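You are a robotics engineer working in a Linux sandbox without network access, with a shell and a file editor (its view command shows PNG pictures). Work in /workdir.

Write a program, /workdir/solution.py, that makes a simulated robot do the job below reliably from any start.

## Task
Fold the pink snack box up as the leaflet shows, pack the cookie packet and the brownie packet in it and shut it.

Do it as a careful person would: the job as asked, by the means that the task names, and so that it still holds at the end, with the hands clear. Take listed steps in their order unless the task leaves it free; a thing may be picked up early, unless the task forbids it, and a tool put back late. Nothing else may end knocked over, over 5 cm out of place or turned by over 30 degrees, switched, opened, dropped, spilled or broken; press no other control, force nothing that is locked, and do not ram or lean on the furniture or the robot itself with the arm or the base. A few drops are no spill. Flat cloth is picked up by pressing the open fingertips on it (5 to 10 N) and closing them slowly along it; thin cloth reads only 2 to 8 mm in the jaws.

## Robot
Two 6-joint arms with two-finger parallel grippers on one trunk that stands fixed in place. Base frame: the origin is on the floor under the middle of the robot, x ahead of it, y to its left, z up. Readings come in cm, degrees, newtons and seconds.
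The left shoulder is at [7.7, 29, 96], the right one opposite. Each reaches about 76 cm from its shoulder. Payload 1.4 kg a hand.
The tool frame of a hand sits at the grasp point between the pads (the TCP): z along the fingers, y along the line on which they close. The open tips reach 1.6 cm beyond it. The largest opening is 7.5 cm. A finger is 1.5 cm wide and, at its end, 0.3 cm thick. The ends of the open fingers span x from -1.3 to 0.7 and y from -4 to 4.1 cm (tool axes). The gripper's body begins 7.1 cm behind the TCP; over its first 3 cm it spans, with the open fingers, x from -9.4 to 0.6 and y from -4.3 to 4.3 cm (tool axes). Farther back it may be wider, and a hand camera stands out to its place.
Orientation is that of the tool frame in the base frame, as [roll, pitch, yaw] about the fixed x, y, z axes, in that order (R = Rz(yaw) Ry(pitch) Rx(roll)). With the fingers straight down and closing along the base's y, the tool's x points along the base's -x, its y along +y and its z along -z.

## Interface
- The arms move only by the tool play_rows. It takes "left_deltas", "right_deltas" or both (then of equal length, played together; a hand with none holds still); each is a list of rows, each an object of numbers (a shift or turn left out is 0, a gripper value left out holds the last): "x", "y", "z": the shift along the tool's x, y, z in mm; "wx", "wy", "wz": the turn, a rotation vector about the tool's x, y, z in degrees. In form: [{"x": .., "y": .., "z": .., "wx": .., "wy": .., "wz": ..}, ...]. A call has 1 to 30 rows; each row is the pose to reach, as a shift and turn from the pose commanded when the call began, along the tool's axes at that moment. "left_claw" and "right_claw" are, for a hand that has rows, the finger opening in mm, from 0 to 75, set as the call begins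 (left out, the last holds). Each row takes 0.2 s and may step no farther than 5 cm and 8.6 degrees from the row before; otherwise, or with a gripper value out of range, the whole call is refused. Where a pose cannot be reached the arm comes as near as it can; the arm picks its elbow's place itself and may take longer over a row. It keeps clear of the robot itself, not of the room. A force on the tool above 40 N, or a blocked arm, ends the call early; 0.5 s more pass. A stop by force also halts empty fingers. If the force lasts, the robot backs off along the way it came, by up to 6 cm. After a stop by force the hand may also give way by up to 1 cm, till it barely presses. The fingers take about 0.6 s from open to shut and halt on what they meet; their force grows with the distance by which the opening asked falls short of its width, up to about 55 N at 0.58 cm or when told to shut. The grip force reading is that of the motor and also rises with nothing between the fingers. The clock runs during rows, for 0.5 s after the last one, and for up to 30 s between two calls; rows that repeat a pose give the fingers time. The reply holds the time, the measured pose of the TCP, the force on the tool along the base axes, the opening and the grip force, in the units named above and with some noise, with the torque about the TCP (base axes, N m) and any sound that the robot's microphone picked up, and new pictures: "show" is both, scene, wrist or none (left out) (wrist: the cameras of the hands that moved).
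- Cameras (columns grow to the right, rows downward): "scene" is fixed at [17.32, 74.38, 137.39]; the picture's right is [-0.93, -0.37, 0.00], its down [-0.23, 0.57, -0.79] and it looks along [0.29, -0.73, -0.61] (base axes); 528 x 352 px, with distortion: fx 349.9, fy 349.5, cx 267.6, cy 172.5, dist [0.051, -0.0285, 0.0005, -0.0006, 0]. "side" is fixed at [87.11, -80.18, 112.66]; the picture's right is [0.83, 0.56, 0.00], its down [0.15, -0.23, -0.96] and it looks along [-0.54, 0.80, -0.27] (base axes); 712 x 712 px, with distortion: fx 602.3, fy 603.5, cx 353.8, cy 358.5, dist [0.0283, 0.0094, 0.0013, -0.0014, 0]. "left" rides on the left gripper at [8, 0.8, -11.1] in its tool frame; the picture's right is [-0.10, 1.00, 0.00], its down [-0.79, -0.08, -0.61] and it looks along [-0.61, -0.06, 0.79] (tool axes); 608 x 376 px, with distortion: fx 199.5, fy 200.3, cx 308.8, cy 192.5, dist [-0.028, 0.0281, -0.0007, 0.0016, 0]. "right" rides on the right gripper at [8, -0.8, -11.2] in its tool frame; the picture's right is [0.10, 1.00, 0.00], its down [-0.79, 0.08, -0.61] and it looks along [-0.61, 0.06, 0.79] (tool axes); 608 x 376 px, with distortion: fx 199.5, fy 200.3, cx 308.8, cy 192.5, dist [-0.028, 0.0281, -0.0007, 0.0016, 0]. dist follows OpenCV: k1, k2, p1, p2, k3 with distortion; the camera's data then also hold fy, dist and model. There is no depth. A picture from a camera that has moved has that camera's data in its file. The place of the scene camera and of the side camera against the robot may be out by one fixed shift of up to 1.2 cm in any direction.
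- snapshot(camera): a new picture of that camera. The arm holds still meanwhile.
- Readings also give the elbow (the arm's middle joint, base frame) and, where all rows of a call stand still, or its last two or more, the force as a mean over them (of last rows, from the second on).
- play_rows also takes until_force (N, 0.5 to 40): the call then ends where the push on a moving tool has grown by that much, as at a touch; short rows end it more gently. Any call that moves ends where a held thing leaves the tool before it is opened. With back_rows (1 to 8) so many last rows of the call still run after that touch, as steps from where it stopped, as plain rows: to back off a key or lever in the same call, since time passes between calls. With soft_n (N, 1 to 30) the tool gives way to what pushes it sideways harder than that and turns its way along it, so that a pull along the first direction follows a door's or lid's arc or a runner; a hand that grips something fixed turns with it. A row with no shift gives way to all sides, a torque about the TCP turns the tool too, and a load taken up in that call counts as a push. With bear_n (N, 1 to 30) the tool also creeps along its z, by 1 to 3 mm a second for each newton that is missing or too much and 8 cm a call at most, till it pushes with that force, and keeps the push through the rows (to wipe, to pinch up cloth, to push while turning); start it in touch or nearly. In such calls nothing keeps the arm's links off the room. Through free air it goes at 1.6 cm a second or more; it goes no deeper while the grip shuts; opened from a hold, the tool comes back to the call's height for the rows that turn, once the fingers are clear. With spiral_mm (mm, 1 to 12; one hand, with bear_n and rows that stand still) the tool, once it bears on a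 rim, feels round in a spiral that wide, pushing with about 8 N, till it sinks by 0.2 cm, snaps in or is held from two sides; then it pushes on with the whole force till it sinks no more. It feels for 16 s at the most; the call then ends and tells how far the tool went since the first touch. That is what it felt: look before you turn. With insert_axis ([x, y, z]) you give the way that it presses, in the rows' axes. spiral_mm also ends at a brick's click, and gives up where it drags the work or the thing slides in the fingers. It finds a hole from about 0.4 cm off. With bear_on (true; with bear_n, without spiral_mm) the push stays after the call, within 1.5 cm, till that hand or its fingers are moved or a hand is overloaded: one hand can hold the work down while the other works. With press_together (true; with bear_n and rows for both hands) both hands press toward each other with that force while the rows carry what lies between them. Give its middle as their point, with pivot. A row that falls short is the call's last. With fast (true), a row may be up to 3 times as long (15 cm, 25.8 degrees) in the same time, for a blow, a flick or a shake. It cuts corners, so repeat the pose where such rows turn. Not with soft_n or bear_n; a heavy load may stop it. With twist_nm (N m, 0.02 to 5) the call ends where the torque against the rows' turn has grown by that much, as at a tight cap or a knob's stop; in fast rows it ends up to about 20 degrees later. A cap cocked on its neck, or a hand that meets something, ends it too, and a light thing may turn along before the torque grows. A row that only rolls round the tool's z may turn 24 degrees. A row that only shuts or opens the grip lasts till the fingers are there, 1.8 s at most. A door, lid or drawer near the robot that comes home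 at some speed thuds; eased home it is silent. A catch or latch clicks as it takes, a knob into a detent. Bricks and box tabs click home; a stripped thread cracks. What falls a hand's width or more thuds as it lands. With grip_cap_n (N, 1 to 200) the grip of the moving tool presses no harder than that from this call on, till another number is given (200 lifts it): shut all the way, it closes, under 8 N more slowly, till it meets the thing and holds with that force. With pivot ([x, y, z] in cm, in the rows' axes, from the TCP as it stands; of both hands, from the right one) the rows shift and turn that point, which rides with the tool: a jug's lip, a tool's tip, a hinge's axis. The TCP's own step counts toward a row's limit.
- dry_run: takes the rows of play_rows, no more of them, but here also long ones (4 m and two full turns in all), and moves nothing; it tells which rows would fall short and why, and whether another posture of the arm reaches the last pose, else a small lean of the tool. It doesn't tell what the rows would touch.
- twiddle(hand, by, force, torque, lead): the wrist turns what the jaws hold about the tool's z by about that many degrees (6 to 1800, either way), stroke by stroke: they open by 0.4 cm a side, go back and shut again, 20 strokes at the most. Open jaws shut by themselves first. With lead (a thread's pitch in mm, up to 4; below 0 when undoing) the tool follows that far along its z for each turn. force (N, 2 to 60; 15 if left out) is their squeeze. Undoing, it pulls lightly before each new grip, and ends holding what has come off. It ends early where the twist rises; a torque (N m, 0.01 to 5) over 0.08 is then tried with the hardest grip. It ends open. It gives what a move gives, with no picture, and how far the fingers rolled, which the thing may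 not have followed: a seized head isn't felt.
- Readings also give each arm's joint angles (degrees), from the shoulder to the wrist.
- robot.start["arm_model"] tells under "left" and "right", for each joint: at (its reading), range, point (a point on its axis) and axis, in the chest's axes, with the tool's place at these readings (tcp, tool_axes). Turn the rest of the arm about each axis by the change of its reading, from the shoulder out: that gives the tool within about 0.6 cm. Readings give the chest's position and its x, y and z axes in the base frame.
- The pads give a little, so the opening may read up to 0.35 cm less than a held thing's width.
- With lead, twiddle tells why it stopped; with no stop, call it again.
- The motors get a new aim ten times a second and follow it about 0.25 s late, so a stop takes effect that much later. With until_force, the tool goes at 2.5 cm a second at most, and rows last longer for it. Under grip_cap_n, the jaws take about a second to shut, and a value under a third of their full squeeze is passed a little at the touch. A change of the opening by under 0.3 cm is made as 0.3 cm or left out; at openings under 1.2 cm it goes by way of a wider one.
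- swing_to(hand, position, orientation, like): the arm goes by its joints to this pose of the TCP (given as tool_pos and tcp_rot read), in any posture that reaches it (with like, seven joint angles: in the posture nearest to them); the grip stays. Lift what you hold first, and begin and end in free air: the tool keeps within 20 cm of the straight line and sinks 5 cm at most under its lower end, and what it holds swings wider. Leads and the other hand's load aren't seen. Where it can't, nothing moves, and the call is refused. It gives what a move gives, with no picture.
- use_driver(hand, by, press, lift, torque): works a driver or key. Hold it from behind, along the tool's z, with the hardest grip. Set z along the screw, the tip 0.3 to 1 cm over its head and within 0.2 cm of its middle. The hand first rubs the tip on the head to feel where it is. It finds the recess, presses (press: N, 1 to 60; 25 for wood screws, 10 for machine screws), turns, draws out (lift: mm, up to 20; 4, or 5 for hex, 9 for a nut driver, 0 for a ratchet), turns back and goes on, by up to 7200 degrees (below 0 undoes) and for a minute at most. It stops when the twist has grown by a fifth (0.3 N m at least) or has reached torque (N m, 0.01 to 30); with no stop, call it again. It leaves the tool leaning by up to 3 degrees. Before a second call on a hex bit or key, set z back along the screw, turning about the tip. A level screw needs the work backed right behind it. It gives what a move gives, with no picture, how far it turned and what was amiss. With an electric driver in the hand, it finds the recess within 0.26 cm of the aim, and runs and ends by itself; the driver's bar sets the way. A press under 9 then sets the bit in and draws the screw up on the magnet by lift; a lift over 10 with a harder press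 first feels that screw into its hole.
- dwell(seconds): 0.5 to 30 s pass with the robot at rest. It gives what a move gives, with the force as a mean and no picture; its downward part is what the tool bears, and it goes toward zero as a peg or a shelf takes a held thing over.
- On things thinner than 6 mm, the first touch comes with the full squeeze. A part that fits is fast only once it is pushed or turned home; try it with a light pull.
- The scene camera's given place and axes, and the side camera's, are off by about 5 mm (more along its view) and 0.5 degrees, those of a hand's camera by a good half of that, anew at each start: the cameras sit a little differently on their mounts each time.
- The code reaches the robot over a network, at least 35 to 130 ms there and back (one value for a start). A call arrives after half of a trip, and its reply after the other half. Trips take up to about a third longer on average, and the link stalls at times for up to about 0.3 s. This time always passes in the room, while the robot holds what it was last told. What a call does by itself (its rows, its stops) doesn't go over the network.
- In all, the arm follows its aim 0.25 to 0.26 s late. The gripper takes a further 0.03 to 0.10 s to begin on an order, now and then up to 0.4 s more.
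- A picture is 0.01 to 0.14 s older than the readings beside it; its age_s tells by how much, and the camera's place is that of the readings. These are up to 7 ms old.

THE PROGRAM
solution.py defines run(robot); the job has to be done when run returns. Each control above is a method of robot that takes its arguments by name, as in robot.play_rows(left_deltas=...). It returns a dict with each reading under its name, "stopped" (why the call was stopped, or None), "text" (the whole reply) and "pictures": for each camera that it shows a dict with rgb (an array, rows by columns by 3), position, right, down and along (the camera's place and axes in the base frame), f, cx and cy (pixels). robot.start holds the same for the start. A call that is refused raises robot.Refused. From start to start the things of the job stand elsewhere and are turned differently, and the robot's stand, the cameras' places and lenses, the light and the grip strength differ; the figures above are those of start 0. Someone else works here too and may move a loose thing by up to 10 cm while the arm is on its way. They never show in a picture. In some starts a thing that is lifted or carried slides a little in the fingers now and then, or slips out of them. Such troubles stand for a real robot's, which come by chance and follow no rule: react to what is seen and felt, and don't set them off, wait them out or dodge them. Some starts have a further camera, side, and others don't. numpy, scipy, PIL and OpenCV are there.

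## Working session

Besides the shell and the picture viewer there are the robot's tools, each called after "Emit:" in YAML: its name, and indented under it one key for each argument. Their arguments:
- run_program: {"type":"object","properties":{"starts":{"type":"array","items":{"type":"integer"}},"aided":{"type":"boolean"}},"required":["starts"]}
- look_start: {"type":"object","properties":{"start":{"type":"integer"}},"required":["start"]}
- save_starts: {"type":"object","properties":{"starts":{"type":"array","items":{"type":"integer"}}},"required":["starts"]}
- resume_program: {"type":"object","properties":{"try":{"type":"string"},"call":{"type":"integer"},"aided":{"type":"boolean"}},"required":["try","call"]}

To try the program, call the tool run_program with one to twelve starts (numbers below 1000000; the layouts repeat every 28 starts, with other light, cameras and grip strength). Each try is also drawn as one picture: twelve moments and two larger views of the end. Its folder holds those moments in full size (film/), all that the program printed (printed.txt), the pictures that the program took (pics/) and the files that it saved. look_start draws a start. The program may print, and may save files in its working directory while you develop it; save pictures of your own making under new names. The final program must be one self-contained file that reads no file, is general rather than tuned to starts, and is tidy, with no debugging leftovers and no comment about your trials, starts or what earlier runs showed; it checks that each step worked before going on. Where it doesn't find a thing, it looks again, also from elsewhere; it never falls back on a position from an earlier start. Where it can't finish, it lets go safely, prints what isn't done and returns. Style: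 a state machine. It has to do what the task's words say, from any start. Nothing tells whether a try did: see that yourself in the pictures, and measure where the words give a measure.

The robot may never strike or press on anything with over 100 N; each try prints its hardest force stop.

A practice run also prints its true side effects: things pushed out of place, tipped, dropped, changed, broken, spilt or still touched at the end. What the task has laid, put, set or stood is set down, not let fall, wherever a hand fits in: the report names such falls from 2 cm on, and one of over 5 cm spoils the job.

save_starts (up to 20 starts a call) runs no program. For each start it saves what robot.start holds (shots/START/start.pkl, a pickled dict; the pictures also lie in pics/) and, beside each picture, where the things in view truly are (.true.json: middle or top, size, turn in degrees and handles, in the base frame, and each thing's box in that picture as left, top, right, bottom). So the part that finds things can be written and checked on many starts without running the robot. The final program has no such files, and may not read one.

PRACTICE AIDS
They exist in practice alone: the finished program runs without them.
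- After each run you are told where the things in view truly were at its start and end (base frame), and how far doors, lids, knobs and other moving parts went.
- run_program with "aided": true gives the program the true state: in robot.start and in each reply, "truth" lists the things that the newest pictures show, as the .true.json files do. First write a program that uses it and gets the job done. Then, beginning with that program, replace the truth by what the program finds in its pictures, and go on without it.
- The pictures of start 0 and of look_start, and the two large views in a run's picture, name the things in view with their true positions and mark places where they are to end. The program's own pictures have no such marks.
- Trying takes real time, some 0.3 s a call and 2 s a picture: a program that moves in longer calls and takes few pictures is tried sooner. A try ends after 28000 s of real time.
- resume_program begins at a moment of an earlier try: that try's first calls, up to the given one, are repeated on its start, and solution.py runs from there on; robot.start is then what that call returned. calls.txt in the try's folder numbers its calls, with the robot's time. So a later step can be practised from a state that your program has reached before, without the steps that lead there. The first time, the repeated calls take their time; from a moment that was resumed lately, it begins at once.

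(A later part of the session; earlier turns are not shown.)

```bash
cd /workdir && cat src/see.py
```

```text
# ---------------------------------------------------------------- seeing
class View:
    """One picture with its lens, and the images that edges are sought in."""

    def __init__(self, name, picture):
        self.name, self.rgb = name, np.ascontiguousarray(picture['rgb'][..., :3])
        self.f = np.array([picture['f'], picture.get('fy', picture['f'])])
        self.c = np.array([picture['cx'], picture['cy']])
        self.dist = np.array(picture.get('dist', np.zeros(5)), float)
        axes = np.column_stack([picture['right'], picture['down'], picture['along']])
        self.given = pose(Rotation.from_matrix(axes).as_matrix(), picture['position'])
        self.size = np.array(self.rgb.shape[1::-1])
        im = cv2.GaussianBlur(self.rgb.astype(np.float32), (0, 0), 0.7)
        self.red = im[..., 0] - im[..., 1]
        self.light = np.log(im[..., 0] + im[..., 1] + im[..., 2] + 15)
        self.colours = colour_masks(im, name in BASE)
        self.pink = self.colours['box']
        self.nudge = np.zeros(6)
        self.joints = None
        self.balls = np.zeros((0, 4))

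    def project(self, T, X):
        P = (X - T[:3, 3]) @ T[:3, :3]
        z = np.maximum(P[..., 2], 0.2)
        x, y = P[..., 0] / z, P[..., 1] / z
        k1, k2, p1, p2, k3 = self.dist
        r = np.minimum(x * x + y * y, 4.0)
        s = 1 + r * (k1 + r * (k2 + r * k3))
        u = np.stack([x * s + 2 * p1 * x * y + p2 * (r + 2 * x * x), y * s + p1 * (r + 2 * y * y) + 2 * p2 * x * y], -1)
        return np.where(P[..., 2:] > 0.2, u * self.f + self.c, -1e4)

    def slopes(self, T, X):
        """How the pixels move with the points: n x 2 x 3."""
        u = self.project(T, X)
        return np.stack([(self.project(T, X + 0.01 * e) - u) * 100 for e in np.eye(3)], -1)

    def rays(self, T, pixels):
        K = np.array([[self.f[0], 0, self.c[0]], [0, self.f[1], self.c[1]], [0, 0, 1]])
        x = cv2.undistortPoints(np.asarray(pixels, float).reshape(-1, 1, 2), K, self.dist).reshape(-1, 2)
        return np.c_[x, np.ones(len(x))] @ T[:3, :3].T

    def within(self, u, margin=3):
        return ((u > margin) & (u < self.size - 1 - margin)).all(-1)

    def fingertip(self, near):
        """The pixel of a dark fingertip that stands out clearly against the card near this one, or None."""
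        corner = np.round(near).astype(int) - (14, 14)
        patch = self.rgb[corner[1]:corner[1] + 30, corner[0]:corner[0] + 29, 0].astype(np.float32)
        dark, bright = np.percentile(patch, (3, 80))
        mask = cv2.resize(patch, None, fx=4, fy=4, interpolation=cv2.INTER_CUBIC) < (dark + bright) / 2
        labels = cv2.connectedComponents(mask.astype(np.uint8))[1]
        label = np.bincount(labels[-12, 36:80], minlength=2)[1:].argmax() + 1
        ys, xs = np.nonzero(labels == label)
        if bright < 2 * dark or len(ys) < 300 or not 12 < ys.min() < 90:
            return None
        top, wedge = ys < ys.min() + 8, ys < ys.min() + 20
        tip = corner + (np.array([xs[top].mean(), ys.min()]) + 0.5) / 4 - 0.5
        around = sample(self.pink, (tip + np.array([(-5, 0), (-3, -3), (0, -4), (3, -3), (5, 0)]))[None])
        return tip if np.ptp(xs[top]) < 28 and np.ptp(xs[wedge]) < 44 and around.min() > 0.5 else None


def hidden(balls, eye, X):
    """Which points lie behind these balls."""
    d, c = X - eye, balls[:, :3] - eye
    length = np.linalg.norm(d, axis=1, keepdims=True)
    along = (d / length) @ c.T
    across = (c * c).sum(1) - along ** 2
    reach = balls[:, 3] * 1.15 + 0.25
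    return ((along > 3.0) & (along < length + 0.5 * reach) & (across < reach ** 2)).any(1)


def sample(image, u):
    u = np.clip(u, -5, 5000).astype(np.float32)
    return cv2.remap(image, u[..., 0], u[..., 1], cv2.INTER_LINEAR, borderMode=cv2.BORDER_REPLICATE)


def colour_masks(im, near):
    """Where the card and the two wrappers show; from afar their print and their surroundings blur into them."""
    r, g, b = im[..., 0] + 1, im[..., 1] + 1, im[..., 2] + 1
    dim, red = (40, 0.43) if near else (70, 0.58)
    masks = {'box': (r > dim) & (g < 0.88 * r) & (g > 0.42 * r) & (b > 0.85 * g) & (b < 1.03 * r),
             'cookie': (r > 1.4 * dim) & (g > 0.66 * r) & (g < 1.1 * r) & (b < 0.62 * g),
             'brownie': (r > dim) & (g < red * r) & (b < 0.92 * red * r) & (b > 0.68 * g - 4) & (b < 1.1 * g + 4)}
    return {name: mask.astype(np.float32) for name, mask in masks.items()}


def match(evidence, outlines, cell, turns):
    """The share of a shape that the evidence fills at its best place, that place and the shape's turn there."""
    half, best = math.ceil(np.linalg.norm(np.vstack(outlines), axis=1).max() / cell) + 5, (-1.0, None, None)
    for turn in turns:
        shape = np.zeros((2 * half + 1,) * 2, np.uint8)
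        for outline in outlines:
            cv2.fillPoly(shape, [np.round((outline @ rot(UP, -turn)[:2, :2] / cell + half) * 8).astype(np.int32)], 1, shift=3)
        around = cv2.dilate(shape, np.ones((9, 9), np.uint8)) - shape
        score = sum(cv2.filter2D(image, -1, kernel.astype(np.float32) / shape.sum(), borderType=cv2.BORDER_CONSTANT)
                    for image, kernel in ((evidence, shape), (-np.maximum(evidence, 0), around)))
        _, share, _, place = cv2.minMaxLoc(cv2.GaussianBlur(score, (0, 0), 1.2))
        if share > best[0]:
            best = share, (np.array(place) - len(evidence) // 2) * cell, turn
    return best


def shifted(T, x):
    return T @ pose(from_turn(x[:3]), x[3:6])


# Points on the panels' rims as a view shows them. gap: the table lies behind; band: width of the cut edge in pixels.
Rim = collections.namedtuple('Rim', 'point panel pixel normal gap band weight')


class World:
    """What is known of the box and of the cameras' and joints' errors, as one Gaussian estimate."""
    OFFSET = {'left': slice(0, 6), 'right': slice(6, 12)}
    MOUNT = {'left': slice(12, 18), 'right': slice(18, 24), 'scene': slice(24, 30), 'side': slice(30, 36)}
    TABLE, PLACE, TIP, FOLD = 36, slice(37, 40), slice(40, 43), slice(43, 43 + len(HINGES))
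    SIZE = 43 + len(HINGES)
    NUDGE = np.array([0.3, 0.3, 0.3, 0.15, 0.15, 0.15])

    def __init__(self, start):
        self.x = np.zeros(self.SIZE)
        self.x[self.TABLE] = 76.0
        spread = ([1.5, 1.5, 2, 3, 3, 3] * 2 + [0.4, 0.4, 0.4, 0.25, 0.25, 0.25] * 2 + [0.5, 0.5, 0.5, 0.8, 0.8, 1.0] * 2
                  + [0.5, 50, 50, 90, 0.01, 0.01, 0.01] + [0.01] * len(HINGES))
        self.P = np.diag(np.square(spread))
        self.lens = {s: inv(read_pose(start, s)) @ View(s, start['pictures'][s]).given for s in BASE}

    def box(self, x=None):
        x = self.x if x is None else x
        (px, py, yaw), (a, b, lift) = x[self.PLACE], x[self.TIP]
        return pose(rot(UP, yaw) @ from_turn([a, b, 0]), [px, py, x[self.TABLE] + lift])

    def frames(self, x=None):
        x = self.x if x is None else x
        return panel_frames(self.box(x), x[self.FOLD])

    def index(self, name):
        return self.FOLD.start + HINGES.index(name)

    def angle(self, name):
        return float(self.x[self.index(name)])

    def doubt(self, name):
        return math.sqrt(self.P[self.index(name), self.index(name)])

    def forget(self, i, value, spread):
        self.x[i] = value
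        self.P[i, :] = self.P[:, i] = 0
        self.P[i, i] = spread ** 2

    def expect(self, spread=10.0, **angles):
        for name, value in angles.items():
            self.forget(self.index(name), value, spread)

    def suppose(self, x, toward=None):
        """Take this state of the box, which may also lie some way toward another."""
        self.x[self.PLACE.start:] = x[self.PLACE.start:]
        if toward is not None:
            self.P = self.P + np.outer(toward - x, toward - x)

    def level(self):
        """The box stands flat on the table."""
        for i in range(self.TIP.start, self.TIP.stop):
            self.forget(i, 0, 0.01)

    def loosen(self, shift=0.5, turn=2.0, tip=0.0):
        i = np.arange(self.PLACE.start, self.TIP.stop)
        self.P[i, i] += np.square([shift, shift, turn, tip, tip, tip / 6])

    def camera(self, view, x=None, nudge=None):
        x = self.x if x is None else x
        T = view.given
        if view.name in BASE:
            T = forward(view.name, view.joints + x[self.OFFSET[view.name]])[0] @ self.lens[view.name]
        return shifted(shifted(T, x[self.MOUNT[view.name]]), view.nudge if nudge is None else nudge)

    def rim(self, view, T, frames, angles):
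        """The rim points that this view should show."""
        eye, F = T[:3, 3], frames[RIM_PANEL]
        X = np.einsum('nij,nj->ni', F[:, :3, :3], RIM_POINT) + F[:, :3, 3]
        N, Z = np.einsum('nij,nj->ni', F[:, :3, :3], RIM_NORMAL), F[:, :3, 2]
        along, depth = np.cross(Z, N), np.linalg.norm(X - eye, axis=1, keepdims=True)
        sight = (X - eye) / depth
        facing = (Z * sight).sum(1)
        out = np.cross(along, sight) * np.sign(facing)[:, None]
        spread = np.linalg.norm(out, axis=1, keepdims=True)
        out /= np.maximum(spread, 1e-6)
        crease = RIM_JOINED >= 0
        behind = (np.einsum('nij,nj->ni', frames[RIM_JOINED][:, :3, :3], RIM_NORMAL) * out).sum(1) < 0
        outline = np.where(crease, behind & (np.abs(angles[RIM_JOINED - 1]) > 25), True)
        to_face = np.where(crease[:, None], out, -Z * np.sign(facing)[:, None]) * CARD / 2
        pixel = depth / view.f[0] * np.maximum(sight @ T[:3, 2], 0.3)[:, None] ** 1.5
        band = np.maximum(-2 * (to_face * out).sum(1), 0) / pixel[:, 0]
        keep = view.within(view.project(T, X)) & (spread[:, 0] > 0.3) & outline & ((np.abs(facing) > 0.08) | (band > 1.2))
        i = np.nonzero(keep)[0]
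        i = i[~hidden(view.balls, eye, X[i])]
        face, step = X[i] + to_face[i], out[i] * pixel[i]
        near = 1 - 0.45 / np.maximum(np.abs(facing[i]), 0.3) / depth[i, 0]
        free = first_hit(frames, eye, face - 0.5 * step)[1] > near
        backed = first_hit(frames, eye, face - 2.5 * step)[0] >= 0
        beyond, far = first_hit(frames, eye, face + (2.5 + band[i, None]) * step)
        gap = (beyond < 0) | (RIM_SLOT[i] & (beyond == 0))
        free &= backed & (gap | ((far - 1) * depth[i, 0] > 0.7))
        i, gap = i[free], gap[free]
        band = np.where(gap | (band[i] < 1.2), 0, band[i])
        X = X[i] + to_face[i] * (band == 0)[:, None]
        u = view.project(T, X)
        t = view.project(T, X + 0.05 * along[i]) - u
        length = np.linalg.norm(t, axis=1)
        n = np.c_[t[:, 1], -t[:, 0]] / length[:, None]
        n *= np.sign(((view.project(T, X + 0.05 * out[i]) - u) * n).sum(1))[:, None]
        sure = gap | (band > 0)
        return Rim(X, RIM_PANEL[i], u, n, gap, band, np.minimum(1.0, length * 9 / 5) * np.where(sure, 1.0, 0.4))

    @staticmethod
    def seek(view, rim, reach):
        """Along each normal, the offset of the likeliest edge within its reach, and whether there is one."""
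        most = int(np.ceil(reach.max())) + 3
        s = np.arange(-most, most + 0.1, 0.5)
        n = rim.normal[:, None]
        Q = rim.pixel[:, None] + n * s[None, :, None]
        t, aside = n[..., ::-1] * (-1.3, 1.3), n * (rim.band[:, None, None] / 2 + 1.2)
        smooth = lambda im, Q: (sample(im, Q) + sample(im, Q + t) + sample(im, Q - t)) / 3
        red, light = smooth(view.red, Q), smooth(view.light, Q)
        pink = sample(view.pink, Q) * view.within(Q, 1)
        s, middle = s[5:-5], Q[:, 5:-5]
        level = np.maximum(red[:, :-10], 25)
        cut = (red[:, 3:-7] - red[:, 7:-3]) / level * (red[:, 10:] < 0.6 * level) * view.within(Q[:, 10:], 1)
        shade = np.abs(light[:, 3:-7] - light[:, 7:-3]) * pink[:, 10:]
        strength = np.where(rim.gap[:, None], cut / 0.22, shade / 0.035) * pink[:, :-10]
        sides = np.minimum(smooth(view.red, middle - aside), smooth(view.red, middle + aside))
        strength = np.where(rim.band[:, None] > 0, (sides - red[:, 5:-5]) / np.maximum(sides, 20) / 0.18, strength)
        score = np.minimum(strength, 2.0 + 0.1 * strength) * np.exp(-0.7 * (s / reach[:, None]) ** 2)
        peak = np.zeros_like(strength, bool)
        peak[:, 1:-1] = (strength[:, 1:-1] >= strength[:, :-2]) & (strength[:, 1:-1] > strength[:, 2:])
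        score *= peak & (np.abs(s) <= reach[:, None]) & (strength > 1)
        k = np.clip(score.argmax(1), 1, len(s) - 2)
        i = np.arange(len(k))
        a, b, c = strength[i, k - 1], strength[i, k], strength[i, k + 1]
        return s[k] + 0.5 * np.clip(0.5 * (a - c) / np.minimum(a - 2 * b + c, -1e-6), -0.5, 0.5), score[i, k] > 0

    def jacobian(self, view, x, nudge, X, panel, frames):
        """How points on the panels move, as the camera sees it, with the estimate and the view's own nudge."""
        J = np.zeros((len(X), 3, self.SIZE + 6))
        T, B = self.camera(view, x, nudge), frames[0]
        own = list(range(self.SIZE)[self.MOUNT[view.name]]) + list(range(self.SIZE, self.SIZE + 6))
        if view.name in BASE:
            own += list(range(self.SIZE)[self.OFFSET[view.name]])
        for j in own:
            y = np.r_[x, nudge]
            y[j] += 0.01
            J[:, :, j] = (apply(T @ inv(self.camera(view, y[:-6], y[-6:])), X) - X) * 100
        for j in range(self.TABLE, self.FOLD.start):
            y = x.copy()
            y[j] += 0.01
            J[:, :, j] = (apply(self.box(y) @ inv(B), X) - X) * 100
        for k in range(1, len(NAMES)):
            moved = CARRIES[k, panel]
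            axis, pivot = frames[k][:3, :3] @ AXIS[k], apply(frames[k], PIVOT[k])
            J[moved, :, self.FOLD.start + k - 1] = np.cross(axis, X[moved] - pivot) * math.pi / 180
        return J

    def fit(self, views, rounds=9, guess=None):
        """Bring the estimate to the edges in these views. Gives it, its covariance and how well it agrees."""
        m = self.SIZE
        mean = np.r_[self.x, np.zeros(6 * len(views))]
        P = np.zeros((len(mean),) * 2)
        P[:m, :m] = self.P
        P[m:, m:] = np.diag(np.concatenate([(self.NUDGE * (1 if v.name in BASE else 0.05)) ** 2 for v in views]))
        prior, y, C = np.linalg.inv(P), mean.copy(), P
        if guess is not None:
            y[:m] = guess
        for turn in range(rounds):
            H, g = prior.copy(), prior @ (mean - y)
            frames = self.frames(y[:m])
            seen, agreed = np.zeros(len(NAMES)), np.zeros(len(NAMES))
            for k, view in enumerate(views):
                cols = np.r_[:m, m + 6 * k:m + 6 * k + 6]
                T = self.camera(view, y[:m], y[cols[-6:]])
                rim = self.rim(view, T, frames, y[self.FOLD])
                if len(rim.point) < 3:
                    continue
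                J = self.jacobian(view, y[:m], y[cols[-6:]], rim.point, rim.panel, frames)
                J = np.einsum('ni,nij,njk->nk', rim.normal, view.slopes(T, rim.point), J)
                spread = np.sqrt(np.maximum(((J @ P[np.ix_(cols, cols)]) * J).sum(1), 0))
                reach = np.clip(2.5 * np.minimum(spread, 14) * 0.62 ** turn, 2.5, 35)
                d, found = self.seek(view, rim, reach)
                w = found * rim.weight / np.maximum(1.0, reach / 3) ** 2 / (1 + (d / np.maximum(0.9, reach / 2.5)) ** 2)
                H[np.ix_(cols, cols)] += J.T @ (J * w[:, None])
                g[cols] += J.T @ (w * d)
                np.add.at(seen, rim.panel, rim.weight)
                np.add.at(agreed, rim.panel, rim.weight * found * (np.abs(d) < 1.6))
            C = np.linalg.inv(H)
            y = y + C @ g
        return {'x': y[:m], 'P': (C[:m, :m] + C[:m, :m].T) / 2, 'nudges': y[m:].reshape(-1, 6), 'seen': seen,
                'agreed': agreed, 'share': agreed.sum() / max(seen.sum(), 1.0)}

    def agreement(self, views, nudges, x):
        """How many more of the rim points show where this estimate has them than don't."""
        frames, score = self.frames(x), 0.0
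        for view, nudge in zip(views, nudges):
            rim = self.rim(view, self.camera(view, x, nudge), frames, x[self.FOLD])
            if len(rim.point):
                d, found = self.seek(view, rim, np.full(len(rim.point), 4.0))
                score += (rim.weight * (1.5 * found * np.exp(-(d / 3) ** 2) - 0.5)).sum()
        return score

    def search(self, views):
        """A fit, for which each fold that is in doubt is also tried at angles far from the expected one."""
        fit = self.fit(views)
        for name in [n for n in HINGES if self.doubt(n) > 3.5]:
            i, x, scores = self.index(name), fit['x'].copy(), {}
            for x[i] in np.arange(max(self.x[i] - 6 * self.doubt(name), -4), self.x[i] + 6 * self.doubt(name), 3.0):
                scores[x[i]] = self.agreement(views, fit['nudges'], x)
            best = max(scores, key=scores.get)
            if abs(best - fit['x'][i]) > 3 and scores[best] > self.agreement(views, fit['nudges'], fit['x']) + 2:
                self.forget(i, best, 3.5)
                fit = self.fit(views)
        fit['score'] = self.agreement(views, fit['nudges'], fit['x'])
        return fit

    def recognise(self, views, otherwise):
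        """The best fit that starts from the estimate or one of these other states; if it is poor, from farther off."""
        x, P = self.x, self.P

        def attempt(state, loose=False, lost=False):
            self.x, self.P = x.copy(), P.copy()
            self.suppose(state)
            if lost:
                self.x = self.hunt(views)
            if loose:
                self.loosen(1.5, 5)
                self.expect(8.0, **{n: self.angle(n) for n in HINGES if self.doubt(n) > 0.3})
            return self.search(views)
        score = operator.itemgetter('score')
        fit = max((attempt(state) for state in (x, *otherwise)), key=score)
        for enough, states, lost in ((0.7, [fit['x']], False), (0.62, (x, *otherwise), True)):
            if fit['share'] < enough:
                again = max((attempt(state, True, lost) for state in states), key=score)
                fit = again if again['score'] > fit['score'] + 8 else fit
        self.x, self.P = x, P
        return fit

    def accept(self, fit, views):
        self.x, self.P = fit['x'], fit['P']
        for view, nudge in zip(views, fit['nudges']):
            view.nudge = nudge

    def locate(self, views, name, plane, reach, cell, turns):
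        """The pose on this plane at which the flat blank or a packet shows best, and the share of it that shows."""
        xs = cell * np.arange(-round(reach / cell), round(reach / cell) + 1)
        X = apply(plane, np.stack(np.broadcast_arrays(xs, xs[:, None], 0.0), -1))
        votes, voters, points = np.zeros(X.shape[:2], np.float32), 0, X.reshape(-1, 3)
        for view in views:
            T = self.camera(view)
            u = view.project(T, X)
            shown = (sample(view.colours[name], u) > 0.5) & view.within(u, 1)
            shown = cv2.morphologyEx(shown.astype(np.uint8), cv2.MORPH_CLOSE, np.ones((round(0.6 / cell) * 2 + 1,) * 2)) > 0
            covered = hidden(view.balls, T[:3, 3], points)
            if name != 'box':
                covered |= first_hit(self.frames(), T[:3, 3], points)[1] < 0.99
            seen = view.within(u, 1) & ~covered.reshape(shown.shape)
            votes += np.where(shown, 1, -0.5 * seen)
            voters = voters + (shown | seen)
        share, place, turn = match((votes / np.maximum(voters, 1)).astype(np.float32),
                                   OUTLINE if name == 'box' else [SNACK_OUTLINE], cell, turns)
        return plane @ pose(rot(UP, turn), (*place, 0)), share

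    def hunt(self, views, reach=12, turn=44):
        """The estimate with the box shifted and turned so that it covers the most pink in these views."""
        F = (inv(pose(rot(UP, self.x[self.PLACE][2]), (*self.x[self.PLACE][:2], 0))) @ self.frames())[FACE_PANEL]
        X = np.einsum('nij,nj->ni', F[:, :3, :3], FACE_POINT) + F[:, :3, 3]
        evidence, x = [], self.x.copy()
        for view in views:
            T = self.camera(view)
            pixels = np.stack(np.meshgrid(*(np.arange(4, n, 8) for n in view.size)), -1)
            covered = hidden(view.balls, T[:3, 3], T[:3, 3] + 70 * view.rays(T, pixels)).reshape(pixels.shape[:2])
            covered = cv2.resize(covered.astype(np.float32), tuple(view.size.tolist()))
            evidence.append((view, T, cv2.GaussianBlur(view.pink - (1 - view.pink) * (1 - covered), (0, 0), 2)))
        for shift, twist in ((reach, turn), (reach / 5, turn / 4)):
            places = x[self.PLACE] + grid(*[np.linspace(-shift, shift, 13)] * 2, np.linspace(-twist, twist, 9))
            P = (X @ (1, 1j, 0)) * np.exp(1j * np.radians(places[:, 2:])) + (places[:, :2] @ (1, 1j))[:, None]
            P, score = np.stack(np.broadcast_arrays(P.real, P.imag, X[:, 2]), -1), 0
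            for view, T, image in evidence:
                u = view.project(T, P)
                score = score + (sample(image, u) * view.within(u, 1)).mean(1)
            x[self.PLACE] = places[(score - 0.02 * np.abs((places - x[self.PLACE]) / (reach, reach, turn)).sum(1)).argmax()]
        return x

    def fit_tips(self, view, opening):
        """Correct a hand camera's mount by where its own fingertips show against the card."""
        side, count = view.name, 0
        cols = np.arange(self.SIZE)[self.MOUNT[side]]
        for sign in ((-1, 1) if opening > 1 else (0,)):
            X = np.array([[0.72, sign * (opening / 2 + 0.14), 1.6]])
            at = lambda m: view.project(shifted(self.lens[side], m), X)[0]
            u = at(self.x[cols])
            found = view.fingertip(u)
            if found is None:
                continue
            J = np.zeros((2, self.SIZE))
            J[:, cols] = np.array([(at(self.x[cols] + 0.01 * e) - u) * 100 for e in np.eye(6)]).T
            weight = np.linalg.inv(J @ self.P @ J.T + np.eye(2) * 0.5 ** 2)
            if (found - u) @ weight @ (found - u) > 12:
                continue
            K = self.P @ J.T @ weight
            self.x = self.x + K @ (found - u)
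            self.P = self.P - K @ J @ self.P
            count += 1
        return count


class Table:
    """A map of the table top: its front edge, and how far each square centimetre is from what stands on it."""
    CELLS = np.stack(np.meshgrid(np.arange(10.0, 100), np.arange(-70.0, 70), indexing='ij'), -1)
    TALL = 24.0

    def __init__(self, world, views, snacks):
        X = np.insert(self.CELLS, 2, world.x[World.TABLE], -1)
        card = panel_gaps(world.frames(), np.insert(X.reshape(-1, 3), 3, 0, 1)).min(0).reshape(X.shape[:2])
        bare, fine = card < 0.8, cv2.resize(X, None, fx=3, fy=3)
        for view in views:
            T = world.camera(view)
            u = view.project(T, fine)
            rgb = cv2.resize(sample(view.rgb, u).astype(np.float32), card.shape[::-1], interpolation=cv2.INTER_AREA)
            colour = np.log(cv2.blur(rgb, (3, 3)) + 8)
            seen = view.within(u[1::3, 1::3]) & ~hidden(view.balls, T[:3, 3], X.reshape(-1, 3)).reshape(card.shape)
            ring = seen & (card > 2.5) & (card < 6) & (X[..., 0] > world.box()[0, 3] - 4)
            if ring.sum() > 100:
                colour -= np.median(colour[ring], axis=0)
                light = colour.mean(-1)
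                hue = np.linalg.norm(colour - light[..., None], axis=-1)
                bare |= seen & (hue < np.clip(3.5 * np.median(hue[ring]), 0.09, 0.17)) & (np.abs(light + 0.05) < 0.45)
        tidy = lambda mask, how: cv2.morphologyEx(mask.astype(np.uint8), how, np.ones((5, 5))) > 0
        bare = tidy(tidy(bare, cv2.MORPH_CLOSE), cv2.MORPH_OPEN)
        labels = cv2.connectedComponents(bare.astype(np.uint8))[1]
        bare = labels == labels.flat[card.argmin()]
        x, y = self.CELLS[..., 0], self.CELLS[..., 1]
        self.edge = max(np.median(x[bare.argmax(0), 0][bare.sum(0) > 15]) + 0.5, x[card < 0.5].min() - 4)
        things = tidy(~bare & (x > self.edge + 3) & (y > np.percentile(y[bare], 2)), cv2.MORPH_OPEN)
        low = cdist(self.CELLS.reshape(-1, 2), [T[:2, 3] for T in snacks]).min(1).reshape(card.shape) < 13
        self.to_any, self.to_tall = (self.distances(mask & (x > self.edge + behind)) for mask, behind in ((things & low, 0), (things & ~low, 25)))
        self.to_any = np.minimum(self.to_any, self.to_tall)
        self.bare = bare  #D

    @staticmethod
    def distances(mask):
        outside, within = (cv2.distanceTransform(m.astype(np.uint8), cv2.DIST_L2, 0) for m in (~mask, mask))
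        return np.minimum(np.where(mask, 0.5 - within, outside - 0.5), 99).astype(np.float32)

    def at(self, distances, P):
        return sample(distances, np.reshape(P[..., 1::-1] - self.CELLS[0, 0, ::-1], (-1, P.shape[-2], 2))).reshape(P.shape[:-1])

    def gaps(self, balls, top):
        """The gaps between these balls and the tall things, for a table top at this height."""
        return np.hypot(np.maximum(self.at(self.to_tall, balls), 0), np.maximum(balls[:, 2] - top - self.TALL, 0)) - balls[:, 3]
```

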